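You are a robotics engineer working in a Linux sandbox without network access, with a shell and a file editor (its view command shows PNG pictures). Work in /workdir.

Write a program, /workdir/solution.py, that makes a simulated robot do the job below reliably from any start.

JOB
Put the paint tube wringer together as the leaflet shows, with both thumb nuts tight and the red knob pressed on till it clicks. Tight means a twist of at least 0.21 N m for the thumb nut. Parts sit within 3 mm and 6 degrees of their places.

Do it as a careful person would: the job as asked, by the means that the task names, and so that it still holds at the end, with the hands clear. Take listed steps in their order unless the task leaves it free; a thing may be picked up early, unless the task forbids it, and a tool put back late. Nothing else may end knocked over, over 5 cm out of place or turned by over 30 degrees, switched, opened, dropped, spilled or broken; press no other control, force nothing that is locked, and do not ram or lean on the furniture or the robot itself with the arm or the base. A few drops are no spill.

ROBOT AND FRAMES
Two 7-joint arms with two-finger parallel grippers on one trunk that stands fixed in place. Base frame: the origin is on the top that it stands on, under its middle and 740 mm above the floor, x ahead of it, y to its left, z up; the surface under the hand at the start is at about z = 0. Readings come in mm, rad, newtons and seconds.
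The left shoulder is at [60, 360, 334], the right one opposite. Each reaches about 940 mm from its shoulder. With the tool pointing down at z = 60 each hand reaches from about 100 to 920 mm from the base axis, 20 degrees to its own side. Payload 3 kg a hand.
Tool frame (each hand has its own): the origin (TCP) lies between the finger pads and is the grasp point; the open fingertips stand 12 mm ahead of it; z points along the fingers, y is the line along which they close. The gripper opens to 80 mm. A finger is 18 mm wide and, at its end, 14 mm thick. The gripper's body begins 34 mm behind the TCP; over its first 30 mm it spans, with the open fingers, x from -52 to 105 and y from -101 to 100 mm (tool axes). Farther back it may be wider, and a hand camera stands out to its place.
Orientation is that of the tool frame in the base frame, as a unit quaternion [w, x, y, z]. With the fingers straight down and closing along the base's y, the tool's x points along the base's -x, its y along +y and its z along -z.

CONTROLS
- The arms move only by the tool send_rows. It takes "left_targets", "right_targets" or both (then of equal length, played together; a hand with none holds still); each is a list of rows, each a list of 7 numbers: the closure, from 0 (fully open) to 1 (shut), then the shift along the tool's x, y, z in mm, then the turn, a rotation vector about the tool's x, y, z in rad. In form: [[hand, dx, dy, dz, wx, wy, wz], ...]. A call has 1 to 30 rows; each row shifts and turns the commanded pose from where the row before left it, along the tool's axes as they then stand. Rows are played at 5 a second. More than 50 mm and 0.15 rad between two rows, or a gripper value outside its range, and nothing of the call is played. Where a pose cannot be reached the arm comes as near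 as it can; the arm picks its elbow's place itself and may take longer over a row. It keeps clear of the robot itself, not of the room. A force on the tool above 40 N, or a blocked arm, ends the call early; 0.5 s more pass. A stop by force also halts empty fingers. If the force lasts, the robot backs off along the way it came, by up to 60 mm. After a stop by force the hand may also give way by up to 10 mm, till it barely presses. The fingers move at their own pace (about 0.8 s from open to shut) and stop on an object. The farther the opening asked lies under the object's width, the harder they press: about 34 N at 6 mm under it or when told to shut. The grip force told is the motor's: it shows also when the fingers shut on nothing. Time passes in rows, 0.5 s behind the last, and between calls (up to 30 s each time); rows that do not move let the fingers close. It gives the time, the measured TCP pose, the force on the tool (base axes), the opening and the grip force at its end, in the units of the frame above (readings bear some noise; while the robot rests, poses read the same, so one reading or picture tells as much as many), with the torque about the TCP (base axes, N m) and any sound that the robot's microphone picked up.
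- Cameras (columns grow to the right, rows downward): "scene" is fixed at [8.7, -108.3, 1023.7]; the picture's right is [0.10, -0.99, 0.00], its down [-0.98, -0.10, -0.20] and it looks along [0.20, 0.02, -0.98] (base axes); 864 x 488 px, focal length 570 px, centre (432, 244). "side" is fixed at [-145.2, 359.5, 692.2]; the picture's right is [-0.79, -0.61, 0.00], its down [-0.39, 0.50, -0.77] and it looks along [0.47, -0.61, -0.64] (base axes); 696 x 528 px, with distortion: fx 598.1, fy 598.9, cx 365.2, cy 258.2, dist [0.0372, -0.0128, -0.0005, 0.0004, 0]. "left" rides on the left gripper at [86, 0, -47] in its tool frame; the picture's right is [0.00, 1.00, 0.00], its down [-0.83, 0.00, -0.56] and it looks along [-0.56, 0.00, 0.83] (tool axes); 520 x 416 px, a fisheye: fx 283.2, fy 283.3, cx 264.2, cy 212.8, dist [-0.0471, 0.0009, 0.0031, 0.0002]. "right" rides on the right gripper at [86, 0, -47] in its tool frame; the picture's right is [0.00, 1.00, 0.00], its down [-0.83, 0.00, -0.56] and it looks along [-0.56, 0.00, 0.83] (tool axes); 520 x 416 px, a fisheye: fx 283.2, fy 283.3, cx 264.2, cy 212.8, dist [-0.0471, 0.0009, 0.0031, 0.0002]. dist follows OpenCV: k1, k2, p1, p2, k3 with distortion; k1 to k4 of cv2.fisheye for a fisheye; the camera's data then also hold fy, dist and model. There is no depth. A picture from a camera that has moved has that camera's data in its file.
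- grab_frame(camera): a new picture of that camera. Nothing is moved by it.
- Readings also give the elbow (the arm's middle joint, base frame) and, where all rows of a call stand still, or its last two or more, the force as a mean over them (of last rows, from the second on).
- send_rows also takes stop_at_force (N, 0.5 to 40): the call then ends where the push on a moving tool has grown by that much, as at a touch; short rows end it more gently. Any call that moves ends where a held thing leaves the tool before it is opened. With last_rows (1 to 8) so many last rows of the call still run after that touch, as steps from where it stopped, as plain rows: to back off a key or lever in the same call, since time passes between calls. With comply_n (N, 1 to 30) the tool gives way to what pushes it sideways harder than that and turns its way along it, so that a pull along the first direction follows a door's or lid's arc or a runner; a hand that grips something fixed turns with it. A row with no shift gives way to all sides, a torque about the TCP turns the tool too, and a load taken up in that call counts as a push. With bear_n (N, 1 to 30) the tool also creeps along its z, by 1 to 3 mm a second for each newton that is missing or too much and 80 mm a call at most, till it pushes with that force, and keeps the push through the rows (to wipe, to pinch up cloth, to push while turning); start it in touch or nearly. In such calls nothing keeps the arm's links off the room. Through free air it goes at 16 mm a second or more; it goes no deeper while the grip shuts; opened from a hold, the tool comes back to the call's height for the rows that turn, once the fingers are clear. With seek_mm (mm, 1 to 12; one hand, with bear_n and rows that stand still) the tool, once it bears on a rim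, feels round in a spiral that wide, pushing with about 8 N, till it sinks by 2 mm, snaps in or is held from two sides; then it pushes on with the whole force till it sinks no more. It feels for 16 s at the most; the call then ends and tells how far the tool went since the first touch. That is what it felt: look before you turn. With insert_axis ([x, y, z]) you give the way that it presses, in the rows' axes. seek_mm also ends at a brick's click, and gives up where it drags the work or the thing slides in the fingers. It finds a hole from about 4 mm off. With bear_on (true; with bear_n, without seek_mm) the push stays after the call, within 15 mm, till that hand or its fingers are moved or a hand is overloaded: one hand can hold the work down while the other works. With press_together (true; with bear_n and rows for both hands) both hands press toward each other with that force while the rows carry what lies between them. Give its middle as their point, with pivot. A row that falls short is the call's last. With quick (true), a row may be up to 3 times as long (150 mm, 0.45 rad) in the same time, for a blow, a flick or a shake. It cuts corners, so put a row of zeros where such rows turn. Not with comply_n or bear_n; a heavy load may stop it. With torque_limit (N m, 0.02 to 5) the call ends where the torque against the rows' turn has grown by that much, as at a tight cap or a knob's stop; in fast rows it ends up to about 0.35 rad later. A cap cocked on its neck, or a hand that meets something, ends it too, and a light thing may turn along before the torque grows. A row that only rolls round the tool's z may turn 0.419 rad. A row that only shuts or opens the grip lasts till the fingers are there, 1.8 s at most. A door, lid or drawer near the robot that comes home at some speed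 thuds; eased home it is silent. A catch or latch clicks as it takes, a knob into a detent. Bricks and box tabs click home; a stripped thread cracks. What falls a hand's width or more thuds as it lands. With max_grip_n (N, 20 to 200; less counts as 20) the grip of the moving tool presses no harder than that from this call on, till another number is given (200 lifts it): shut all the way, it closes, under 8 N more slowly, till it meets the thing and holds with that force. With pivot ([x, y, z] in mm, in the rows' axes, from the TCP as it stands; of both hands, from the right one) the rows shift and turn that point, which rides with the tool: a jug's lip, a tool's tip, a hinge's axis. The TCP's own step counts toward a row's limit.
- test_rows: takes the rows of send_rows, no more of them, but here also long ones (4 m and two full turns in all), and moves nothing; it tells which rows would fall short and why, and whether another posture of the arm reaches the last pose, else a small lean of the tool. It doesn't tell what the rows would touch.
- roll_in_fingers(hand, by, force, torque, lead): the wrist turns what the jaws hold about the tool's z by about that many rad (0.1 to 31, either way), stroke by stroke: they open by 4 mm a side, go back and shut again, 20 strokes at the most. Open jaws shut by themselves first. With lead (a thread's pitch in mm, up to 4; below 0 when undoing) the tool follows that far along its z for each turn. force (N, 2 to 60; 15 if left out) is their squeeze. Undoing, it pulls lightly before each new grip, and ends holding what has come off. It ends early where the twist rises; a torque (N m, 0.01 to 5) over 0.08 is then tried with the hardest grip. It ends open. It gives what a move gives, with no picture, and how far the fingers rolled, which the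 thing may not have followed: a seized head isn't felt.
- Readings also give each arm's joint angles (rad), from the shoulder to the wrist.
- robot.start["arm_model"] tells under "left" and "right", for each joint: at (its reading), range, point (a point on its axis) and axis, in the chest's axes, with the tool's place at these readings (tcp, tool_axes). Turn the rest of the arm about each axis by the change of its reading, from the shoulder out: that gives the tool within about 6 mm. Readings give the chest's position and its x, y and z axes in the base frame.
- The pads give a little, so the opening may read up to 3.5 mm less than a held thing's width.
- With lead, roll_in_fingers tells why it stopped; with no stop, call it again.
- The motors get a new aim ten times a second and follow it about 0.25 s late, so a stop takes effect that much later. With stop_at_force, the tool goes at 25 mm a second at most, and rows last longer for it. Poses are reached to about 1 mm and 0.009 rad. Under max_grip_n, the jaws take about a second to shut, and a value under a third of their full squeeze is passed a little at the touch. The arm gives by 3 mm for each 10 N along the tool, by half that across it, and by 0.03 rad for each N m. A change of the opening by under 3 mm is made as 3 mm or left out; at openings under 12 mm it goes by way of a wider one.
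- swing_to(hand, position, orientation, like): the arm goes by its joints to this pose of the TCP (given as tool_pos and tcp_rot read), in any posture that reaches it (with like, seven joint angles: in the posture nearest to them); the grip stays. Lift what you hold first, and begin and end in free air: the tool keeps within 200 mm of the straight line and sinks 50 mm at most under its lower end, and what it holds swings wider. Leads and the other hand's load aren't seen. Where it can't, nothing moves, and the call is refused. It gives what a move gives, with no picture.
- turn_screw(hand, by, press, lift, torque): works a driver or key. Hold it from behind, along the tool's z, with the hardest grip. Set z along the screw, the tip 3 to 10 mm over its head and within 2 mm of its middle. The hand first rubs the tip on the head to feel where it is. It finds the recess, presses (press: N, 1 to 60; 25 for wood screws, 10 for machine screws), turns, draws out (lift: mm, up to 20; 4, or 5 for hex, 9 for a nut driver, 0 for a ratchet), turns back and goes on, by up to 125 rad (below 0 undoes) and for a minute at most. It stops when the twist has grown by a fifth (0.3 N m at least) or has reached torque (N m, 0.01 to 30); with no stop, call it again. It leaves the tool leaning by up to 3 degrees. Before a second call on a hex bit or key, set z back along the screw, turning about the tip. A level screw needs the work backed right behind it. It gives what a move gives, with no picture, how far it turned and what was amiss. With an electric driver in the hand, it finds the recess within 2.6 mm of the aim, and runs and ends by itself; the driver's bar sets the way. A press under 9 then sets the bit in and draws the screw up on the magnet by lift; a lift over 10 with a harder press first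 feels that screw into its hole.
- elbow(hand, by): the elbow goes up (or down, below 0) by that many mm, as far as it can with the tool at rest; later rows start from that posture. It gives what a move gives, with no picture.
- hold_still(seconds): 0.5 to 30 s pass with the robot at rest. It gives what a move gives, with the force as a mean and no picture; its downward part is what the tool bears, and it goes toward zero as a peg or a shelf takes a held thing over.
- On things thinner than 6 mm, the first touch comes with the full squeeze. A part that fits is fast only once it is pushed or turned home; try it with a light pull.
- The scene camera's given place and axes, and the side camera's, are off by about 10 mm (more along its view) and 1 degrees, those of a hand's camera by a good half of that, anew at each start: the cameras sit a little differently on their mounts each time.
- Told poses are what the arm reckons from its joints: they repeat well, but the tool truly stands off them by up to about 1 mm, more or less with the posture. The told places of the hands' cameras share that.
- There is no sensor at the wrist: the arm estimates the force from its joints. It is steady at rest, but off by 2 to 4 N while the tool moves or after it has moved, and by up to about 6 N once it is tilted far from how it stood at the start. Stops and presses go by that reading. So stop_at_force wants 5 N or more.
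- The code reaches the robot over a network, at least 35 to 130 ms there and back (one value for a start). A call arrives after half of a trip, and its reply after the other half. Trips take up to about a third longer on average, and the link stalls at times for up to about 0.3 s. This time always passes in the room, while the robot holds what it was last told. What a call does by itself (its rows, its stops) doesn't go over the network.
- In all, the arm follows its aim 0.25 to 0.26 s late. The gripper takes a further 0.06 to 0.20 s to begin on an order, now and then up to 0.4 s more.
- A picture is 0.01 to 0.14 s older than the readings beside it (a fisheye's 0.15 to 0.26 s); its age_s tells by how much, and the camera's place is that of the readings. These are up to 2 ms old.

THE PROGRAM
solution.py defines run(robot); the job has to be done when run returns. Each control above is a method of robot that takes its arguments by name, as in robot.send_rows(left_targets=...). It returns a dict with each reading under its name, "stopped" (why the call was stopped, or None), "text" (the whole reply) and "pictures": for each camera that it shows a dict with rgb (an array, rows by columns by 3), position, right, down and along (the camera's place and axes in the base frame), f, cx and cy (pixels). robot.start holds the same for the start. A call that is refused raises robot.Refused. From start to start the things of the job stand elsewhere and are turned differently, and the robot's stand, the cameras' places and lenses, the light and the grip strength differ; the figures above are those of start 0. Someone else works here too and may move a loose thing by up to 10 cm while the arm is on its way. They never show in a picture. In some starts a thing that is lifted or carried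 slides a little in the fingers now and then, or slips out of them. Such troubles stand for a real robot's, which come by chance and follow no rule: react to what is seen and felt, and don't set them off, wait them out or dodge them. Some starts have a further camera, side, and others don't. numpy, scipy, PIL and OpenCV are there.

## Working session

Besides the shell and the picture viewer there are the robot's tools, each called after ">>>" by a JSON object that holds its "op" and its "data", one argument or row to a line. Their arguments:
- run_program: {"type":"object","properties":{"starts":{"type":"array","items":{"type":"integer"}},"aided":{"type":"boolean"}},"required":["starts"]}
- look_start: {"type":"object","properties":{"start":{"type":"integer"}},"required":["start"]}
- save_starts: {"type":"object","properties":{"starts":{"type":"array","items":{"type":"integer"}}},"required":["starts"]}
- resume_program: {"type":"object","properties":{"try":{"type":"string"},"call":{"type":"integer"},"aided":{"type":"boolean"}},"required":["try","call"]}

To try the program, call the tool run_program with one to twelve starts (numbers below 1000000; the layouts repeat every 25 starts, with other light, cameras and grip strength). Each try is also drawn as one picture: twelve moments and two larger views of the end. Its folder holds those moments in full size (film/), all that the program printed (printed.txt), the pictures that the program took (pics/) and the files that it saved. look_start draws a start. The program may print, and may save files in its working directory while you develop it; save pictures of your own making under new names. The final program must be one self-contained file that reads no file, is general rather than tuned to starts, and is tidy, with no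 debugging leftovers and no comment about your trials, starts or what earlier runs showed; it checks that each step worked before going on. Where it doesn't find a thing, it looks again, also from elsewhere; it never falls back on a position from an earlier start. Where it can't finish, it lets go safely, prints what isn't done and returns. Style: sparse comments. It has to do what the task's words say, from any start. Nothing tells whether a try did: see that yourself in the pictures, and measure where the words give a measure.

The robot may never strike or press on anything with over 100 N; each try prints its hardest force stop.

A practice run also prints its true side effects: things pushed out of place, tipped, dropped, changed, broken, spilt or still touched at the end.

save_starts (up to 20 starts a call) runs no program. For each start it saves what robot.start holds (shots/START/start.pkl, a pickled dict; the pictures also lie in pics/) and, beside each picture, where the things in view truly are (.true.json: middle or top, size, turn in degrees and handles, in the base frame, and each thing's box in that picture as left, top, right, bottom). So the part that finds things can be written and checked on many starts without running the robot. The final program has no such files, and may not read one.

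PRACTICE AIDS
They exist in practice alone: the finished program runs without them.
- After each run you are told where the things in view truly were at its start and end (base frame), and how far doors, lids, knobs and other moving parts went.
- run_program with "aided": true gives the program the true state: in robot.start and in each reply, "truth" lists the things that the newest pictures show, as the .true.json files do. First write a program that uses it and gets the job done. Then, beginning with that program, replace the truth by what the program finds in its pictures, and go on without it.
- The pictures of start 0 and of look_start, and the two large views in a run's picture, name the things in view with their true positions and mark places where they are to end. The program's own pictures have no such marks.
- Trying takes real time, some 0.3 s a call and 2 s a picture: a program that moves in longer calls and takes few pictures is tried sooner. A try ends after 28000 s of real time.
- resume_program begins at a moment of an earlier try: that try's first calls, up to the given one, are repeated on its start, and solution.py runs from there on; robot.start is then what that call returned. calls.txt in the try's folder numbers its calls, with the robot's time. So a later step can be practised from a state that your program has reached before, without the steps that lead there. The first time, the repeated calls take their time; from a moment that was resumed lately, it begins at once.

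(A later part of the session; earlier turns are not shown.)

```bash
cd /workdir; cat src/g_view.py src/g_wfind.py src/h_plan.py
```

```text
# ---------------------------------------------------------------- pictures

COLOURS = {'table': (0.13, 9, -0.03, 0.6), 'blue': (0.15, 9, -9, -0.13), 'red': (-9, -0.75, -9, 9),
           'brass': (-0.55, 0.35, 0.65, 9), 'grey': (-0.32, 0.12, -0.42, 0.22)}


class View:
    """A picture from a hand camera, with the pose that the arm had."""

    def __init__(self, picture, arm, other):
        self.arm, self.tool, self.opening = arm, arm.tool, arm.width
        axes = np.array([picture[key] for key in ('right', 'down', 'along')]).T
        self.told = pose(picture['position'], Rotation.from_matrix(axes).as_matrix())
        self.focal = np.array([picture['f'], picture['fy']])
        self.centre = np.array([picture['cx'], picture['cy']])
        self.distortion = np.r_[picture['dist'][::-1], 1]
        self.rgb = picture['rgb']
        self.tones = cv2.GaussianBlur(16 * np.sqrt(self.rgb.astype(np.float32) + 6), (0, 0), 0.6)
        logs = np.log(cv2.GaussianBlur(self.rgb.astype(np.float32), (0, 0), 0.8) + 3)
        self.chroma = logs[..., 1:2] - logs[..., ::2]
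        dx, dy = (cv2.Sobel(self.tones, -1, *order) / 8 for order in ((1, 0), (0, 1)))
        tensor = np.stack([(dx * dx).sum(-1), 2 * (dx * dy).sum(-1), (dy * dy).sum(-1)], -1)
        self.lines = cv2.GaussianBlur(tensor / (tensor[..., :1] + tensor[..., 2:] + 36), (0, 0), 0.8)
        self.robot = ((HAND_BODY + finger_boxes(arm.width)).at(arm.tool) + HAND_BODY.at(other.tool)
                     + arm.links() + other.links()).without_near(self.told[:3, 3], 20)

    @property
    def camera(self):
        return self.told @ self.arm.lens

    def pixels(self, local):
        radius = np.maximum(np.hypot(local[..., 0], local[..., 1]), 1e-9)
        angle = np.arctan2(radius, local[..., 2])
        scale = np.minimum(angle, 1.5) * np.polyval(self.distortion, np.minimum(angle, 1.5) ** 2) / radius
        return local[..., :2] * scale[..., None] * self.focal + self.centre

    def project(self, points):
        return self.pixels(carry(inverse(self.camera), points))

    def inside(self, pixels, border=4):
        size = np.array(self.rgb.shape[1::-1]) - 1
        return (((pixels > border) & (pixels < size - border)).all(-1)
                & (np.linalg.norm(pixels - size / 2, axis=-1) < 0.53 * size[0]))

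    def sees(self, points, blockers):
        seen = self.inside(self.project(points))
        seen[seen] = ~(self.robot + blockers).hide(points[seen], self.camera[:3, 3])
        return seen

    def colour(self, name, pixels):
        """How surely each pixel has the named colour, told by its ratios green to red and green to blue."""
        chroma, limits = self.sample(self.chroma, pixels), np.reshape(COLOURS[name], (2, 2))
        return np.clip(0.5 + np.minimum(chroma - limits[:, 0], limits[:, 1] - chroma).min(-1) / 0.1, 0, 1)

    def sample(self, image, pixels):
        pixels = pixels.astype(np.float32)
        return cv2.remap(image, pixels[..., 0], pixels[..., 1], cv2.INTER_LINEAR, borderMode=cv2.BORDER_REPLICATE)

    def find_edges(self, pixels, normals, reach):
        """Offset along each normal to the most likely edge, and that edge's strength."""
        steps = np.arange(-reach - 1, reach + 1.01, 0.5)
        lines = pixels[:, None] + normals[:, None] * steps[:, None]
        sideways = (normals[:, ::-1] * [1, -1])[:, None]
        profile = sum(self.sample(self.tones, lines + k * sideways) for k in (-1.3, 0, 1.3)) / 3
        slope = np.linalg.norm(profile[:, 2:] - profile[:, :-2], axis=2)
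        before, here, after, steps = slope[:, :-2], slope[:, 1:-1], slope[:, 2:], steps[2:-2]
        peak = (here >= after) & (here > before)
        k = np.argmax(peak * np.minimum(here, 20) * np.exp(-0.5 * (steps / (0.6 * reach)) ** 2), 1)
        a, b, c, found = (array[np.arange(len(k)), k] for array in (before, here, after, peak))
        return steps[k] + 0.5 * np.clip(0.5 * (a - c) / np.minimum(a - 2 * b + c, -1e-6), -1, 1), b * found

    def outline(self, shape, place, blockers):
        """The shape's visible edge points: index, place and slopes of the projection, normals in the picture."""
        local = inverse(self.camera) @ place
        index = shape.facing(inverse(local)[:3, 3])
        index = index[self.sees(carry(place, shape.points[index]), blockers)]
        points = carry(local, shape.points[index])
        slopes = np.stack([self.pixels(points + 0.05 * axis) - self.pixels(points) for axis in np.eye(3)], -1) / 0.05
        along = rotate(slopes, shape.tangents[index] @ local[:3, :3].T)
        return index, points, slopes, along[:, ::-1] * [1, -1] / np.maximum(np.linalg.norm(along, axis=1), 1e-9)[:, None]

    def match(self, shape, place, pivot, blockers, reach):
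        """For the shape's visible edge points: how they move with the pivot and the lens, offsets, weights."""
        index, points, slopes, normals = self.outline(shape, place, blockers)
        if not len(index):
            return np.zeros((0, 12)), np.zeros(0), np.zeros(0)
        offsets, strength = self.find_edges(self.pixels(points), normals, reach)
        push = np.einsum('ni,nij->nj', normals, slopes)
        own = push @ (inverse(self.camera) @ pivot)[:3, :3]
        levers = carry(inverse(pivot) @ self.camera, points)
        jacobian = np.c_[own, np.cross(levers, own), -push, -np.cross(points, push)]
        return jacobian, offsets, np.clip((strength - 2) / 6, 0, 1)

    def evidence(self, shape, colour, place, shifts, blockers):
        """For the shape moved by each shift: sums and counts of edges along it, its colour in it and round it."""
        index, points, slopes, normals = (column[::1 + len(column) // 150] for column in self.outline(shape, place, blockers))
        cores = carry(place, shape.cores)
        cores = cores[self.sees(cores, blockers)]
        if len(index) < 6 or len(cores) < 3:
            return np.zeros((2, 3, len(shifts)))
        pixels = self.project(carry(self.camera, points) + shifts[:, None])
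        edges = (self.sample(self.lines, pixels) * np.c_[normals[:, 0] ** 2, normals.prod(1), normals[:, 1] ** 2]).sum(-1)
        back, aside = inverse(place) @ self.camera, rotate(np.linalg.pinv(slopes), 3 * normals)
        rim = [(pixels + 3 * side * normals)[:, ~shape.hides(carry(back, 3 * (points + side * aside)), back[:3, 3])]
               for side in SIDES]
        layers = (edges, self.colour(colour, self.project(cores + shifts[:, None])),
                  self.colour(colour, np.concatenate(rim + [pixels[:, :1]], 1)))
        return np.array([[layer.sum(1) for layer in layers], [np.full(len(shifts), layer.shape[1]) for layer in layers]])


def twist(t):
    return np.r_[t[:3, 3], rotvec(t[:3, :3])]


def fit(shape, place, views, blockers, spread, reach, pivot=None, expected=None, lens_spread=()):
    """Fits a shape's edges to the pictures. The spread, in mm and degrees along the pivot's axes, tells how far
    it may lie from where it is expected. With lens_spread the camera's mount is fitted too.
    Returns the place and the share of its edge points that lie on an edge."""
    arm, expected = views[0].arm, place if expected is None else expected
    pivot = shift(*carry(place, shape.middle)) if pivot is None else pivot
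    free = 6 + len(lens_spread)
    stiffness = 1 / (np.r_[spread, lens_spread] * np.tile([1, 1, 1] + [np.pi / 180] * 3, 2)[:free]) ** 2
    for reach in [r for r in (20, 14, 10, 8, 6, 4, 4, 3, 3) if r <= reach] + [2, 2, 1.5]:
        matches = [view.match(shape, place, pivot, blockers, reach) for view in views]
        jacobian, offsets, strength = (np.concatenate(column) for column in zip(*matches))
        if len(offsets) < 8:
            return expected, 0.0
        trust = np.concatenate([np.full(len(m[1]), min(1, 60 / max(len(m[1]), 1))) for m in matches]) / 0.4 ** 2
        drift = np.r_[twist(inverse(pivot) @ place @ inverse(expected) @ pivot), twist(arm.lens)][:free]
        jacobian, step = jacobian[:, :free], np.zeros(free)
        for _ in range(6):
            misfit = offsets - jacobian @ step
            weight = trust * strength / (1 + (misfit / max(0.4, reach / 5)) ** 2)
            step = np.linalg.solve((jacobian.T * weight) @ jacobian + np.diag(stiffness),
                                   jacobian.T @ (weight * offsets) - stiffness * drift)
        place = pivot @ nudge(step[:6]) @ inverse(pivot) @ place
        if shape.axis is not None:
            place = place @ nudge(np.r_[0, 0, 0, shape.axis * (twist(inverse(place) @ expected)[3:] @ shape.axis)])
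        if lens_spread:
            arm.lens = arm.lens @ nudge(step[6:])
    return place, float(np.mean(strength * (np.abs(misfit) < 0.8)))


# ---------------------------------------------------------------- finding things

CELL = 2.0
RESTING = (30, 30, 0.3, 0.1, 0.1, 300)


class Chart:
    """The pictures laid out on a level plane over a part of the table."""

    def __init__(self, views, blockers, span, height):
        self.views, self.corner = views, np.array(span[::2], float)
        x, y = np.meshgrid(np.arange(span[0], span[1], CELL), np.arange(span[2], span[3], CELL))
        points = np.stack([x, y, np.full_like(x, height)], -1)
        self.pixels, self.weights = [], []
        for view in views:
            coarse = points[::4, ::4]
            seen = view.sees(coarse.reshape(-1, 3), blockers).reshape(coarse.shape[:2])
            seen = cv2.erode(seen.astype(np.uint8), np.ones((3, 3))).repeat(4, 0).repeat(4, 1)[:len(x), :x.shape[1]]
            rays = view.camera[:3, 3] - points
            self.pixels.append(view.project(points))
            self.weights.append(seen * (rays[..., 2] / (rays ** 2).sum(-1)) ** 3)
        total = np.sum(self.weights, 0)
        self.seen = total > 0
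        self.weights = np.array(self.weights) / np.maximum(total, 1e-30)

    def layers(self, colour):
        return np.array([view.colour(colour, pixels) for view, pixels in zip(self.views, self.pixels)])

    def blend(self, colour):
        return (self.layers(colour) * self.weights).sum(0).astype(np.float32)

    def bare(self):
        return ((self.layers('table') > 0.5) & (self.weights > 0)).any(0)

    def search(self, image, outlines, yaws, least, count):
        """Best matches of an outline that is filled in the image and clear around: (score, pose)."""
        size = int(max(np.linalg.norm(outline, axis=1).max() for outline in outlines) / CELL) + 5
        scores = []
        for yaw in yaws:
            fill = np.zeros((2 * size + 1,) * 2, np.float32)
            for outline in outlines:
                corners = outline @ turn(EZ, np.radians(yaw))[:2, :2].T / CELL + size
                cv2.fillConvexPoly(fill, cv2.convexHull(np.round(16 * corners).astype(np.int32)), 1, shift=4)
            around = cv2.dilate(fill, np.ones((7, 7))) - fill
            scores.append(cv2.filter2D(image, -1, fill / fill.sum() - around / around.sum(), borderType=cv2.BORDER_REPLICATE))
        best, which, found = np.max(scores, 0), np.argmax(scores, 0), []
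        while len(found) < count and best.max() > least:
            row, column = np.unravel_index(best.argmax(), best.shape)
            found.append(shift(*(self.corner + CELL * np.array([column, row]))) @ spin(EZ, yaws[which[row, column]]))
            cv2.circle(best, (int(column), int(row)), max(11, int(0.6 * size)), 0, -1)
        return found


def likeness(shape, colour, place, views, blockers, shifts=np.zeros((1, 3))):
    """For each shift: the share of edges and how much the shape's colour stands out from what is round it."""
    sums, counts = np.sum([view.evidence(shape, colour, place, shifts, blockers) for view in views], 0)
    edges, within, around = sums / np.maximum(counts, 1)
    return edges, np.maximum(within - 0.6 * around, 0)


def judge(shape, colour, place, views, blockers, spread, reach=4, pivot=None, expected=None):
    """Fits a shape and tells how well edges and colour bear it out, from 0 to 1."""
    place, edges = fit(shape, place, views, blockers, spread, reach, pivot, expected)
    return place, np.sqrt(edges * likeness(shape, colour, place, views, blockers)[1][0])


def locate(shape, colour, guess, views, blockers, span, angle, spread=RESTING, pivot=None):
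    """The best place and its score, among shifts over a span of the pivot's x and y and turns about its z."""
    pivot = shift(*carry(guess, shape.middle)) if pivot is None else pivot
    step = min(np.linalg.norm(view.camera[:3, 3] - pivot[:3, 3]) for view in views) / 120
    xs, ys = (step * np.arange(np.floor(low / step), np.ceil(high / step) + 1) for low, high in (span[:2], span[2:]))
    shifts = np.array([(x, y, 0) for x in xs for y in ys]) @ pivot[:3, :3].T
    turns = int(angle / min(12, 1.5 * np.degrees(step / shape.radius)))
    if shape.axis is not None and abs(pivot[:3, 2] @ guess[:3, :3] @ shape.axis) > 0.9:
        turns = 0
    tries = []
    for yaw in np.linspace(-angle, angle, 2 * turns + 1) if turns else [0]:
        place = pivot @ spin(EZ, yaw) @ inverse(pivot) @ guess
        scores = np.prod(likeness(shape, colour, place, views, blockers, shifts), 0)
        tries.append((scores.max(), shift(*shifts[scores.argmax()]) @ place))
    tries.sort(key=lambda result: -result[0])
    return max((judge(shape, colour, place, views, blockers, spread, 4, pivot, guess) for _, place in tries[:3]),
               key=lambda result: result[1])


def square(half):
    return -half, half, -half, half


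def nearest(views, point, blockers, count=3):
    return sorted((view for view in views if view.sees(point[None], blockers)[0]),
                  key=lambda view: np.linalg.norm(view.camera[:3, 3] - point))[:count]


def detect(shape, colour, rest, views, blockers, span, count):
    """Places where a thing of this shape and colour may rest, as (place, score), the likeliest first."""
    rest = shift(*-carry(rest, shape.middle)[:2]) @ rest
    chart = Chart(views, blockers, span, carry(rest, shape.middle)[2])
    outlines = [carry(rest, solid.corners)[:, :2] for solid in shape.solids]
    found = []
    for guess in chart.search(chart.blend(colour), outlines, range(0, 360, 15), 0.25, count):
        near = nearest(views, carry(guess @ rest, shape.middle), blockers)
        if near:
            found.append(locate(shape, colour, guess @ rest, near, blockers, square(14), 180))
    return sorted(found, key=lambda result: -result[1])


# ---------------------------------------------------------------- planning

LIFT = 70.0


class Move:
    """A straight-lined tool path from its far end (path[0]) inward, with what it is meant for.
    Once found feasible it has postures in which to begin it."""

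    def __init__(self, cost, path, near=None, **purpose):
        self.cost, self.path, self.near, self.postures = cost, path, near, None
        self.__dict__.update(purpose)


def cheapest(moves):
    return sorted(moves, key=lambda move: move.cost)


class Room:
    def __init__(self, arms):
        self.arms = arms
        self.parts = []
        self.surveyed = False
        self.frame = self.leaflet = self.cradle = self.chock = None
        self.span = (-80.0, 740.0, min(-760.0, arms[0].tool[1, 3] - 140), 200.0)

    def other(self, arm):
        return next(other for other in self.arms if other is not arm)

    def field(self):
        return np.add(self.span, (30, -30, 15, 0))

    def things(self, without=None, frame=True, holders=True):
        """Boxes round all that stands on the table."""
        boxes = MAST_BOXES + FOOT_BOXES.at(pose(self.arms[0].chain.foot)) + FOOT_BOXES.at(pose(self.arms[1].chain.foot))
        for place, fixture, wanted in ((self.frame, FRAME_BOXES, frame), (self.leaflet, LEAFLET_BOXES, True),
                                       (self.cradle, CRADLE_BOXES, holders), (self.chock, CHOCK_BOXES, holders)):
            if wanted and place is not None:
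                boxes += fixture.at(place)
        for part in self.parts:
            if part is not without and all(part is not arm.held for arm in self.arms):
                boxes += part.kind.boxes.at(part.place, 0 if part.mounted else 0.5)
        return boxes

    def obstacles(self, without=None):
        """The things, the table, and all that has not been looked at."""
        _, far, right, left = self.span
        boxes = self.things(without) + Boxes(
            (-900, 1500, -2000, 1500, -100, -3), (far, 1500, -2000, 1500, 0, 1500), (-900, 1500, -2000, right, 0, 1500),
            (150, far, left, 1500, 0, 50), (380, far, left, 1500, 0, 270))
        if self.leaflet is None:
            boxes += Boxes((500, far, right, left, 0, 270), (380, 500, right, left, 0, 200))
        if not self.surveyed:
            boxes += Boxes((0, 500, right, left, 0, 115 if self.frame is None else 55))
        return boxes

    def space(self, arm, opening=None, without=None):
        hand = HAND_BODY + finger_boxes(arm.width if opening is None else opening)
        if arm.held and opening is None:
            hand += arm.held.kind.boxes.at(arm.in_hand)
        return Space(arm, self.other(arm), self.obstacles(without), hand)

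    def free_spots(self, part):
        """Open places on the table, on the way from the part to the frame: (cost, place)."""
        back, far, right, left = self.span
        points = np.array(list(product(np.arange(max(back + 100, 100), far - 100, 25), np.arange(right + 120, left - 60, 25), [0])))
        things = self.things(part)
        room = ball_gaps(points[None], part.kind.shape.radius, things.poses, things.halves)[0].min(1)
        high = ball_gaps(points[None] + (0, 0, 110), 50, things.poses, things.halves)[0].min(1)
        reach = np.min([np.linalg.norm(points - arm.chain.foot, axis=1) for arm in self.arms], 0)
        costs = (sum(np.linalg.norm(points - place[:3, 3], axis=1) for place in (part.place, self.frame)) / 250
                 + np.maximum(50 - room, 0) / 10 + np.maximum(70 - high, 0) / 20 + np.maximum(290 - reach, 0) / 30)
        costs[room < 15] = np.inf
        spots = []
        while len(spots) < 6 and np.isfinite(costs.min()):
            spots.append((costs.min(), pose(points[costs.argmin()])))
            costs[np.linalg.norm(points - points[costs.argmin()], axis=1) < 100] = np.inf
        return spots


def feasible(space, moves, count=1, least=1.0):
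    """The cheapest few of the moves that the hand has room for and the arm can follow."""
    moves = [move for move, gap in zip(moves, space.hand_gap(np.array([move.path[-1] for move in moves])))
             if gap > least] if moves else []
    if not moves:
        return []
    poses = [sampled(move.path, 18) for move in moves]
    for move, gaps in zip(moves, np.split(space.hand_gap(np.concatenate(poses)), np.cumsum([len(p) for p in poses])[:-1])):
        move.cost += 5 * (1 - min(gaps.min() / 8, 1)) ** 2 if gaps.min() > least else np.inf
    found, refused = [], []
    for move in cheapest(moves):
        if not np.isfinite(move.cost) or len(found) >= count and move.cost > found[count - 1].cost - 1.5:
            break
        if any(np.abs(move.path[-1] - tool)[:3, :3].max() < 0.08 and apart(move.path[-1], tool)[0] < 10 for tool in refused):
            continue
        q, costs = space.ways(move.path)
        if move.near is not None:
            costs = costs + 0.4 * np.linalg.norm(q - move.near, axis=1)
        if len(q):
            move.cost, move.postures = move.cost + costs.min(), q[np.argsort(costs)]
            found = cheapest(found + [move])
        else:
            refused.append(move.path[-1])
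    return found


def seat_moves(room, arm, part, seat, hold, width, least=1.0):
    kind = part.kind
    moves = [Move(cost + extra, [room.frame @ seat @ out @ twist @ hold for out in entry], arm.q if arm.held else None)
             for cost, twist in kind.seat_turns for extra, entry in kind.entries]
    return feasible(room.space(arm, width + 6, part), moves, 3 if arm.held else 1, least)


def seat_grips(room, arm, part, seat):
    """The grips with which this arm can mount the part: (cost, hold, width, posture at the seat)."""
    return [(cost + move.cost, hold, width, move.postures[0]) for cost, hold, width in part.kind.grips
            for move in seat_moves(room, arm, part, seat, hold, width, 2.0)[:1]]


def pick_move(cost, place, hold, near, **purpose):
    return Move(cost, [shift(z=LIFT) @ place @ hold, place @ hold], near, place=place, hold=hold, **purpose)


def direct_picks(room, arm, part, place, grips):
    """Ways to take the part from a place with a grip that also serves to mount it."""
    found = []
    for play, penalty in ((6, 0), (3, 2)):
        if grips and not found:
            opening = grips[0][2] + 2 * play
            moves = [pick_move(cost + extra + penalty, place @ twist, hold, near, arm=arm, part=part, width=width, opening=opening, rest=None)
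                     for cost, hold, width, near in grips for extra, twist in part.kind.pick_turns]
            clear = clears_table(np.array([move.path[-1] for move in moves]), opening)
            found = feasible(room.space(arm, opening, part), [move for move, good in zip(moves, clear) if good], 2)
    return found


def set_downs(kind, rest, holds, tilts):
    """Tool poses that leave the part on the table, that many degrees about the grip short of its rest."""
    tools = rest @ holds @ spin(EY, tilts)
    lowest = ((tools @ inverse(holds))[:, 2] @ np.c_[kind.shape.corners, np.ones(len(kind.shape.corners))].T).min(1)
    return pose(np.outer(0.5 - lowest, EZ)) @ tools


def put_moves(room, arm, part, rest, hold, width, near):
    tilts = np.array([0, 4, -4, 8, -8, 12, -12, 16, -16])
    downs = set_downs(part.kind, rest, np.array([hold] * len(tilts)), tilts)
    k = np.argmax(clears_table(downs, width + 10))
    moves = [Move(cost, [shift(z=height) @ spot @ spin(EZ, yaw) @ downs[k] for height in (45, 0)], near,
                  place=spot @ spin(EZ, yaw) @ rest) for cost, spot in room.free_spots(part) for yaw in range(0, 360, 30)]
    return feasible(room.space(arm, width + 10, part), moves, 12)


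def shift_picks(room, arm, part, rest, random):
    """Ways to take the part so that it can be put down elsewhere, in the given rest."""
    kind, found = part.kind, []
    for play, penalty in ((6, 0), (2.5, 3)):
        for pinch in kind.pinches if not found else ():
            opening = pinch.width + 2 * play
            holds, costs = pinch.holds(kind, random)
            tilts = random.choice([0, 0, 4, -4, 8, -8, 12, -12], len(holds)) * (kind.stage(part.place) > 0)
            good = clears_table(set_downs(kind, rest, holds, tilts), opening)
            holds, costs = holds[good], (costs + np.abs(tilts) / 4)[good]
            extra, twists = (np.array(column) for column in zip(*kind.pick_turns))
            i, j = np.indices((len(holds), len(twists))).reshape(2, -1)
            tools = part.place @ twists[j] @ holds[i]
            costs = costs[i] + extra[j] + 8 * (1 + tools[:, 2, 2]) + penalty
            valid = np.flatnonzero(clears_table(tools, opening))
            chosen = valid[np.argsort(costs[valid] + random.uniform(0, 12, len(valid)))[:1200]]
            found += feasible(room.space(arm, opening, part), [
                pick_move(costs[k], part.place @ twists[j[k]], holds[i[k]], None, arm=arm, part=part,
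                          width=pinch.width, opening=opening, rest=rest) for k in chosen], 2)
    return cheapest(found)
```

```bash
cd /workdir; cat src/i_survey.py src/j_job.py
```

```text
# ---------------------------------------------------------------- getting about and looking round

LENS_SPREAD = [4, 4, 6, 0.6, 0.6, 0.6]
SWEEP = [(-50, 300, -90), (0, 300, -90), (50, 300, -90), (50, 300, 90), (0, 300, 90), (-50, 300, 90)]
SEARCH_ORDER = (LONG_ROLLER, SHORT_ROLLER, KNOB, BRIDGE, GUIDE, BLOCK, NUT)
FAINT, SURE, CERTAIN = 0.3, 0.55, 0.66


class Scout:
    def __init__(self, robot):
        self.robot = robot
        self.right, self.left = Arm(robot, 'right'), Arm(robot, 'left')
        self.room = Room([self.right, self.left])
        self.random = np.random.default_rng(0)
        self.tumbled = set()
        self.focus = self.right.tool[:3, 3]

    def look(self, arm):
        reply = self.robot.hold_still(seconds=0.5)
        for each in self.room.arms:
            each.read(reply)
        return View(self.robot.grab_frame(camera=arm.side)['pictures'][arm.side], arm, self.room.other(arm))

    def travel(self, arm, moves):
        """Takes the arm to the start of one of the moves, in a posture from which it can go through with it."""
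        space = self.room.space(arm)
        for move in moves[:4]:
            tried = []
            for q in move.postures:
                if len(tried) == 3 or any(np.abs(q - other).max() < 0.5 for other in tried):
                    continue
                tried.append(q)
                route = space.route(arm.q, q, self.random)
                if route is None:
                    continue
                try:
                    for waypoint in route[:-1]:
                        arm.swing(waypoint)
                    arm.swing(q, move.path[0])
                except self.robot.Refused:
                    continue
                if len(move.path) == 1 or arm.can_follow(move.path[1:]):
                    return move
        raise Failed(f'the {arm.side} arm found no way')

    def go_to_any(self, arm, choices):
        self.travel(arm, feasible(self.room.space(arm), [Move(cost, [tool], arm.q) for cost, tool in choices], 3, 8))

    def view_of(self, arm, point, yaw=None, distance=130):
        """Goes to see a point from above, with the hand turned by about this yaw if one is given."""
        blockers = self.room.things(frame=False).without_near(point, 25) + arm.links().without_near(arm.tool[:3, 3], 250)
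        choices = []
        for turned, lean, further in product(range(-180, 180, 30), (0, 20, -20, 40), (0, 50)):
            tool = grip(point, (yaw or 0) + turned, lean, distance + further)
            if not blockers.hide(point[None], carry(tool, (86, 0, -47)))[0]:
                choices.append((abs(lean) / 15 + further / 25 + (0 if yaw is None else abs(turned) / 15), tool))
        self.go_to_any(arm, choices)
        return self.look(arm)

    def views_of(self, arm, point, yaws, distance=130):
        views = []
        for yaw in yaws:
            with contextlib.suppress(Failed):
                views.append(self.view_of(arm, point, yaw, distance))
        return views

    def park(self, arm):
        side = 1 if arm is self.left else -1
        if apart(arm.tool, arm.parked)[0] > 5:
            self.go_to_any(arm, [(abs(bearing - 40) / 20 + abs(yaw) / 90, pose(arm.chain.foot) @ spin(EZ, side * bearing)
                                  @ grip((330, 0, 420), yaw, 0, 0)) for bearing in (40, 20, 0) for yaw in (0, 45, -45)])
            arm.parked = arm.tool

    def sweep(self, stations):
        views = []
        for bearing, radius, yaw in stations:
            with contextlib.suppress(Failed):
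                self.go_to_any(self.right, [
                    (cost, pose(self.right.chain.foot) @ spin(EZ, bearing + offset) @ grip((radius, 0, height), yaw, -12, 0))
                    for cost, offset, height in ((0, 0, 305), (2, 0, 340), (4, -0.2 * bearing, 340))])
                views.append(self.look(self.right))
        return views

    def survey(self):
        self.left.move(shift(z=max(0, 390 - self.left.tool[2, 3])) @ self.left.tool)
        self.park(self.left)
        views = self.sweep(SWEEP)
        self.find_table(views)
        self.find_leaflet(views)
        views += self.find_frame(views)
        self.find_table(views)
        self.find_leaflet(views)
        self.search(views)

    def find_table(self, views):
        chart = Chart(views, Boxes(), (-200, 900, -1200, self.room.span[3]), 0)
        bare = cv2.morphologyEx((chart.blend('table') > 0.7).astype(np.uint8), cv2.MORPH_OPEN, np.ones((15, 15)))
        xs, ys = (chart.corner[axis] + CELL * np.flatnonzero(bare.sum(axis) * CELL > 100) for axis in (0, 1))
        if not len(xs) or not len(ys):
            raise Failed('the table was not found')
        self.room.span = (xs[0], xs[-1] - 10, ys[0] + 10, self.room.span[3])

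    def find_leaflet(self, views):
        """The leaflet stands on the table like a tent; its foot shows as a long straight end of the bare top."""
        room = self.room
        chart = Chart(views, Boxes(), (200, room.span[1] - 90, room.span[2], room.span[3] + 200), 0)
        covered = chart.blend('grey') * ~chart.bare()
        strip = np.array([(0, -210), (40, -210), (40, 210), (0, 210)])
        found = [guess for guess in chart.search(covered, [strip], range(-30, 31, 2), 0.15, 3) if guess[1, 3] < room.span[3] - 100]
        if found:
            place, score = judge(LEAFLET_SHAPE, 'grey', found[0], views, Boxes(), (15, 30, 1, 0.3, 2, 5), 20)
            print('leaflet', score, place[:2, 3].round())  # dbg
            room.leaflet = place if score > 0.25 else None

    def find_frame(self, views):
        room = self.room
        chart = Chart(views, room.things(), room.field(), 8)
        plate = FRAME_SHAPE.solids[0].corners[:, :2] - FRAME_SHAPE.middle[:2]
        for guess in chart.search(chart.blend('blue'), [plate], range(-90, 90, 5), 0.3, 2):
            room.frame = guess @ shift(*-FRAME_SHAPE.middle[:2])
            try:
                return self.calibrate(self.right)
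            except Failed as trouble:
                print(trouble)
        raise Failed('the frame was not found')

    def calibrate(self, arm):
        """Fits the way the arm's camera sits on its mount, and with the first camera the frame's place."""
        room, middle = self.room, shift(*FRAME_SHAPE.middle[:2])
        views = self.views_of(arm, carry(room.frame, FRAME_SHAPE.middle), (90, 0, -90, 180))
        if len(views) < 2:
            raise Failed(f'the {arm.side} camera cannot get over the frame')
        blockers, results = room.things(frame=False), []
        for attempt in range(24):
            scatter = self.random.normal(size=8) * [3, 3, 5, 0, 0, 0, 4, 4] * (attempt > 0)
            turned = (0, 0, 180, 0, 90, -90)[attempt % 6] * (arm is self.right)
            arm.lens, place = nudge(scatter[:6]), room.frame @ middle @ shift(*scatter[6:]) @ spin(EZ, turned) @ inverse(middle)
            for reach in (20, 10, 6):
                place, share = fit(FRAME_SHAPE, place, views, blockers, (15, 15, 0.7, 0.3, 0.3, 20), reach, lens_spread=LENS_SPREAD)
            results.append((share, place, arm.lens))
            if share > 0.62:
                break
        share, place, arm.lens = max(results, key=lambda result: result[0])
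        print(f'{arm.side} camera fitted, share {share:.2f}', attempt, twist(arm.lens).round(3), place[:3, 3].round(1), round(heading(place), 2))  # dbg
        if share < 0.45:
            raise Failed(f'the {arm.side} camera does not make out the frame')
        arm.calibrated = True
        if arm is self.right:
            room.frame = place
        return views

    def missing(self):
        needed, known = [kind for kind, _ in STEPS], [part.kind for part in self.room.parts]
        return [kind for kind in SEARCH_ORDER for _ in range(needed.count(kind) - known.count(kind))]

    def search(self, views):
        """Brings the places of the loose parts up to date, looking on from elsewhere for those that are missing."""
        room = self.room
        room.surveyed = False
        for part in [part for part in room.parts if not part.mounted]:
            kind, blockers = part.kind, room.things(part)
            near = nearest(views, carry(part.place, kind.shape.middle), blockers)
            if near:
                place, score = locate(kind.shape, kind.colour, part.place, near, blockers, square(6), 8)
                self.note(part, place) if score > CERTAIN else room.parts.remove(part)
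        for lap in range(5):
            for kind in self.missing():
                self.find_part(kind, views, lap > 0 or kind in self.tumbled)
            if not self.missing() or lap == 4:
                break
            views = views[-12:] + self.sweep([(bearing + self.random.uniform(-12, 12), self.random.uniform(280, 400),
                                               self.random.choice([-140, -90, -45, 0, 45, 90, 140]))
                                              for bearing in range(-80, 101, 36)])
        room.surveyed = True

    def find_part(self, kind, views, any_rest):
        room = self.room
        rests = [kind.stocked] + [rest for _, rest in kind.rests if any_rest and rest is not kind.stocked]
        things, solid = room.things(), room.things(holders=False)
        found = [result for rest in rests for result in detect(kind.shape, kind.colour, rest, views, things, room.field(), 4)]
        print(kind.name, [(round(float(score), 2), *place[:2, 3].round().tolist()) for place, score in sorted(found, key=lambda result: -result[1])[:3]])  # dbg
        tried = []
        for place, score in sorted(found, key=lambda result: -result[1]):
            middle = carry(place, kind.shape.middle)
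            if score < FAINT or len(tried) == 3:
                return
            if box_gaps(place[None], kind.boxes, solid)[0] < -10 or any(np.linalg.norm(middle - other) < 25 for other in tried):
                continue
            tried.append(middle)
            if score < CERTAIN or any_rest:
                place, score = self.examine(kind, middle, rests)
            if score > SURE and box_gaps(place[None], kind.boxes, solid)[0] > -4:
                room.parts.append(Part(kind, place))
                return self.note(room.parts[-1], place)

    def examine(self, kind, point, rests):
        """Looks closely from two sides to tell in which rest, and where exactly, a part lies."""
        views, blockers = self.views_of(self.right, point, (50, -70), 100), self.room.things(holders=False)
        rests = rests + [shift(z=8) @ rest for rest in rests if len(rests) > 1]
        results = [locate(kind.shape, kind.colour, shift(*(point - carry(rest, kind.shape.middle))[:2]) @ rest,
                          views, blockers, square(13), 180) for rest in rests if views]
        print('  examined', [round(float(score), 2) for _, score in results])  # dbg
        return max(results, key=lambda result: result[1], default=(None, 0))

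    def note(self, part, place):
        room, height = self.room, place[2, 3]
        part.place = place
        level = shift(*place[:3, 3]) @ spin(EZ, heading(place))
        if part.kind is LONG_ROLLER and 22 < height < 27:
            room.cradle = level @ shift(-28)
        elif part.kind is SHORT_ROLLER and 22 < height < 27 and room.cradle is not None:
            room.cradle = level @ spin(EZ, 180 * (level[:3, 0] @ room.cradle[:3, 0] < 0)) @ shift(28)
        elif part.kind is KNOB and 26 < height < 32:
            room.chock = level


# ---------------------------------------------------------------- the job

TORQUE = 0.35
PITCH = 1.0


def plane_along(point, normal, direction):
    """Axes at a point with z along the normal and y as near as can be to the direction."""
    x = np.cross(direction, normal)
    x /= np.linalg.norm(x)
    return pose(point, np.array([x, np.cross(normal, x), normal]).T)


class Job(Scout):
    def choose(self, kind, seat):
        """The best way to take a part of this kind: straight for its seat, or else to put it down more handily."""
        room = self.room
        parts = [part for part in room.parts if part.kind is kind and not part.mounted]
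        if not parts:
            raise Failed(f'no {kind.name} is in sight')
        self.grips, picks = {}, []
        for arm, toll in ((self.right, 0), (self.left, 3)):
            self.park(room.other(arm))
            self.grips[arm] = [(cost + toll, *rest) for cost, *rest in seat_grips(room, arm, parts[0], seat)]
            for part in parts:
                picks += direct_picks(room, arm, part, part.place, self.grips[arm])
            if picks and cheapest(picks)[0].cost < 11:
                return cheapest(picks)
        for arm, toll in ((self.right, 8), (self.left, 10)):
            for part in parts:
                stage = kind.stage(part.place)
                rest = next(rest for lower, rest in kind.rests if lower == max(stage - 1, 0))
                for move in shift_picks(room, arm, part, rest, self.random):
                    move.cost += toll + 10 * stage
                    picks.append(move)
        if not picks:
            raise Failed(f'no hand can get at the {kind.name}')
        return cheapest(picks)

    def take(self, picks):
        room, arm = self.room, picks[0].arm
        self.park(room.other(arm))
        if not arm.calibrated:
            self.calibrate(arm)
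        picks = [move for move in picks if move.arm is arm and move.opening == picks[0].opening]
        arm.open_to(picks[0].opening)
        move = self.travel(arm, picks)
        part, kind, blockers = move.part, move.part.kind, room.things(move.part, holders=False)
        self.focus = part.place[:3, 3]
        print(kind.name, arm.side, 'direct' if move.rest is None else 'shift', round(move.cost, 1), 'at', arm.reply['clock'])  # dbg

        views = [self.look(arm)]
        place, score = locate(kind.shape, kind.colour, move.place, views, blockers, square(10), 12)
        print(f'  above: {score:.2f}', twist(inverse(move.place) @ place).round(2))  # dbg
        if score < SURE:
            raise Failed(f'the {kind.name} is not where it was')
        self.note(part, place)
        arm.settle_at(shift(z=LIFT) @ place @ move.hold)
        arm.feel_to(place @ move.hold)
        views.append(self.look(arm))
        before = place  # dbg
        place, score = judge(kind.shape, kind.colour, place, views, blockers, (2, 2, 1.5, 0.3, 0.3, 3), 6)
        print(f'  down: {score:.2f}', twist(inverse(before) @ place).round(2))  # dbg
        if score < SURE - 0.1:
            raise Failed(f'the {kind.name} is not between the fingers')
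        if apart(arm.tool, place @ move.hold)[0] > 0.5:
            arm.move(place @ move.hold, speed=25, stop_at_force=8)

        arm.in_hand = arm.as_taken = inverse(arm.tool) @ place
        arm.open_to(0)
        arm.play(arm.still(2))
        if not -5 < arm.width - move.width < 3 or arm.width < 1:
            raise Failed(f'the fingers did not close well on the {kind.name}')
        arm.held, arm.held_width = part, arm.width
        arm.back_out()
        self.check_grip(arm)
        return move

    def check_grip(self, arm):
        if arm.width < arm.held_width - min(4, arm.held_width / 2):
            raise Failed(f'the {arm.held.kind.name} slipped out of the fingers')

    def inspect_load(self, arm, view):
        """Finds how the held part sits in the fingers, where it may have slid or turned."""
        self.check_grip(arm)
        kind, tool = arm.held.kind, view.tool
        pivot = plane_along(carry(tool, (0, 0, 5)), tool[:3, 1], -EZ)
        place, score = locate(kind.shape, kind.colour, tool @ arm.as_taken, [view], Boxes(), (-2, 2, -2, 12), 14,
                              (0.7, 4, 1.2, 0.8, 0.8, 5), pivot)
        arm.in_hand = inverse(tool) @ place
        print(f'  in hand: {score:.2f}', (arm.in_hand[:3, 3] - arm.as_taken[:3, 3]).round(1), np.degrees(rotvec(arm.in_hand[:3, :3] @ arm.as_taken[:3, :3].T)).round(1), 'width', arm.width, end='')  # dbg
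        if score < FAINT:
            arm.in_hand = arm.as_taken
            raise Failed(f'the {kind.name} has moved in the fingers')

    def align(self, arm, seat):
        """Places the held part and the frame from one picture, and returns the frame's place."""
        room, view = self.room, self.look(arm)
        self.inspect_load(arm, view)
        blockers = room.things(frame=False) + arm.held.kind.boxes.at(arm.tool @ arm.in_hand, 1.5)
        frame, share = fit(FRAME_SHAPE, room.frame, [view], blockers, (1.5, 1.5, 1.5, 0.2, 0.2, 0.4), 4, room.frame @ seat)
        print(f'  frame: {share:.2f}', twist(inverse(room.frame) @ frame)[:3].round(1))  # dbg
        return frame if share > 0.3 else room.frame

    def let_go(self, arm, play=6):
        arm.open_to(min(arm.width + 1 + play, 80))
        arm.play(arm.still(2))
        arm.held = None

    def put_down(self, arm, rest, seat=None):
        room, part = self.room, arm.held
        kind = part.kind
        moves = put_moves(room, arm, part, rest, inverse(arm.in_hand), arm.width, arm.q)
        if seat is not None and kind.stage(rest) == 0:
            for move in moves[:12]:
                onward = [pick.cost for each, grips in self.grips.items()
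                          for pick in direct_picks(room, each, part, move.place, grips)]
                move.cost += min(onward, default=30)
            moves = cheapest(moves[:12])
        move = self.travel(arm, moves)
        place = move.path[-1] @ arm.in_hand
        with contextlib.suppress(Failed):
            self.inspect_load(arm, self.look(arm))
        self.check_grip(arm)
        arm.way_out.append(arm.tool)
        arm.move(shift(z=-2) @ place @ inverse(arm.in_hand), speed=50, stop_at_force=6)
        print('  put down', (arm.tool @ arm.in_hand - place)[:3, 3].round(1), move.place[:3, 3].round())  # dbg
        self.let_go(arm, 8)
        arm.back_out()
        part.place, self.focus = move.place, move.place[:3, 3]
        view = self.look(arm)
        place, score = locate(kind.shape, kind.colour, part.place, [view], room.things(part), square(10), 15)
        print(f'  lies: {score:.2f}', twist(inverse(part.place) @ place).round(2))  # dbg
        if score < CERTAIN:
            self.tumbled.add(kind)
            raise Failed(f'the {kind.name} does not lie as it was put down')
        part.place = place

    def mount(self, arm, seat):
        room, part = self.room, arm.held
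        kind = part.kind
        move = self.travel(arm, seat_moves(room, arm, part, seat, inverse(arm.in_hand), arm.width + 1, 0))
        *approach, release = [inverse(room.frame) @ tool @ arm.in_hand for tool in move.path]
        frame = self.align(arm, seat)
        for place in approach[1:]:
            arm.feel_to(frame @ place @ inverse(arm.in_hand))
        frame = self.align(arm, seat)
        arm.settle_at(frame @ approach[-1] @ inverse(arm.in_hand), 20)
        arm.way_out.append(arm.tool)
        target = frame @ release @ inverse(arm.in_hand)
        way = frame[:3, :3] @ (release - approach[-1])[:3, 3]
        way /= np.linalg.norm(way)
        if kind is NUT:
            self.screw_on(arm, target, way)
        elif kind is KNOB:
            self.press_on(arm, target, way)
        else:
            self.slide_in(arm, target, way, 0 if apart(release, seat)[0] > 2 else 2)
        self.let_go(arm)
        arm.back_out()
        part.place = room.frame @ seat @ inverse(pose(rotation=seat[:3, :3])) @ pose(rotation=release[:3, :3])
        self.confirm(arm, part, way)

    def slide_in(self, arm, target, way, beyond):
        def short():
            return (target - arm.tool)[:3, 3] @ way

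        for _ in range(4):
            before = short()
            arm.move(shift(*(short() + beyond) * way) @ arm.tool, speed=15, stop_at_force=14)
            print('  in:', bool(arm.reply['stopped']), (arm.tool - target)[:3, 3].round(1), arm.force)  # dbg
            self.check_grip(arm)
            if short() > 1.5 and before - short() < 1:
                arm.play(arm.still(10), bear_n=12, seek_mm=3, insert_axis=(way @ arm.tool[:3, :3]).tolist())
                print('  seek:', (arm.tool - target)[:3, 3].round(1), tail(arm))  # dbg
            if short() < 1.5:
                return
        if short() > 4:
            raise Failed(f'the {arm.held.kind.name} does not go in')

    def screw_on(self, arm, target, way):
        arm.move(target, speed=15, stop_at_force=6)
        print('  touch:', (arm.tool - target)[:3, 3].round(1), arm.force)  # dbg
        for _ in range(5):
            arm.read(self.robot.roll_in_fingers(hand=arm.side, by=31, lead=PITCH, torque=TORQUE))
            print('  roll:', (arm.tool - target)[:3, 3].round(1), arm.width, tail(arm))  # dbg
            if arm.reply['stopped']:
                break

    def press_on(self, arm, target, way):
        arm.move(target, speed=15, stop_at_force=8)
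        print('  touch:', (arm.tool - target)[:3, 3].round(1), arm.force, tail(arm))  # dbg
        arm.play(arm.still(10), bear_n=28, seek_mm=3, insert_axis=(way @ arm.tool[:3, :3]).tolist())
        print('  press:', (arm.tool - target)[:3, 3].round(1), arm.force, tail(arm))  # dbg

    def confirm(self, arm, part, way):
        """Checks by sight that a part has come to rest in its seat."""
        room, kind, seated = self.room, part.kind, part.place
        middle, blockers = carry(seated, kind.shape.middle), room.things(part)
        pivot, views = plane_along(middle, room.frame[:3, 0], -way), [self.look(arm)]
        for again in (True, False):
            place, score = locate(kind.shape, kind.colour, seated, views, blockers, (-1, 1, -2, 22), 10, (1, 6, 0.7, 1, 2, 4), pivot)
            distance, angle = apart(place, seated)
            print(f'  seated: {score:.2f}', (place - seated)[:3, 3].round(1), round(angle, 1))  # dbg
            if score > SURE - 0.1 and distance < 2.8 and angle < 5:
                part.mounted = True
                return
            if again:
                views += self.views_of(arm, middle, (0, 130, -130), 110)
        part.place, self.focus = place, middle
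        self.tumbled.add(kind)
        raise Failed(f'the {kind.name} does not sit in its place')

    def recover(self):
        """Gets the hands empty and clear, and takes stock of the table anew."""
        room = self.room
        for arm in room.arms:
            arm.read(self.robot.hold_still(seconds=0.5))
            if arm.held:
                try:
                    self.check_grip(arm)
                    arm.back_out()
                    kind = arm.held.kind
                    self.put_down(arm, max(kind.rests, key=lambda rest: rest[1][2, :3] @ (arm.tool @ arm.in_hand)[2, :3])[1])
                except Failed:
                    if arm.held:
                        self.focus = arm.tool[:3, 3]
                        self.tumbled.add(arm.held.kind)
                        room.parts.remove(arm.held)
                        self.let_go(arm)
            elif arm.closure == 1:
                self.let_go(arm)
            arm.back_out()
        self.park(self.left)
        room.surveyed = False
        self.search(self.views_of(self.right, self.focus * [1, 1, 0], (0, 110, -110), 190))

    def step(self, kind, seat):
        for _ in range(10):
            try:
                move = self.take(self.choose(kind, seat))
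                if move.rest is None:
                    return self.mount(move.arm, seat)
                self.put_down(move.arm, move.rest, seat)
            except Failed as trouble:
                print(trouble)
                self.recover()
        raise Failed(f'the {kind.name} could not be mounted')


def tail(arm):  # dbg
    return arm.reply['text'].split('chest axes')[-1].split('\n', 1)[-1].replace('\n', ' | ')[:400]  # dbg
  # dbg
  # dbg
def run(robot):
    job = Job(robot)
    job.survey()
    for kind, seat in STEPS:
        job.step(kind, seat)
    job.park(job.left)
    job.park(job.right)
```

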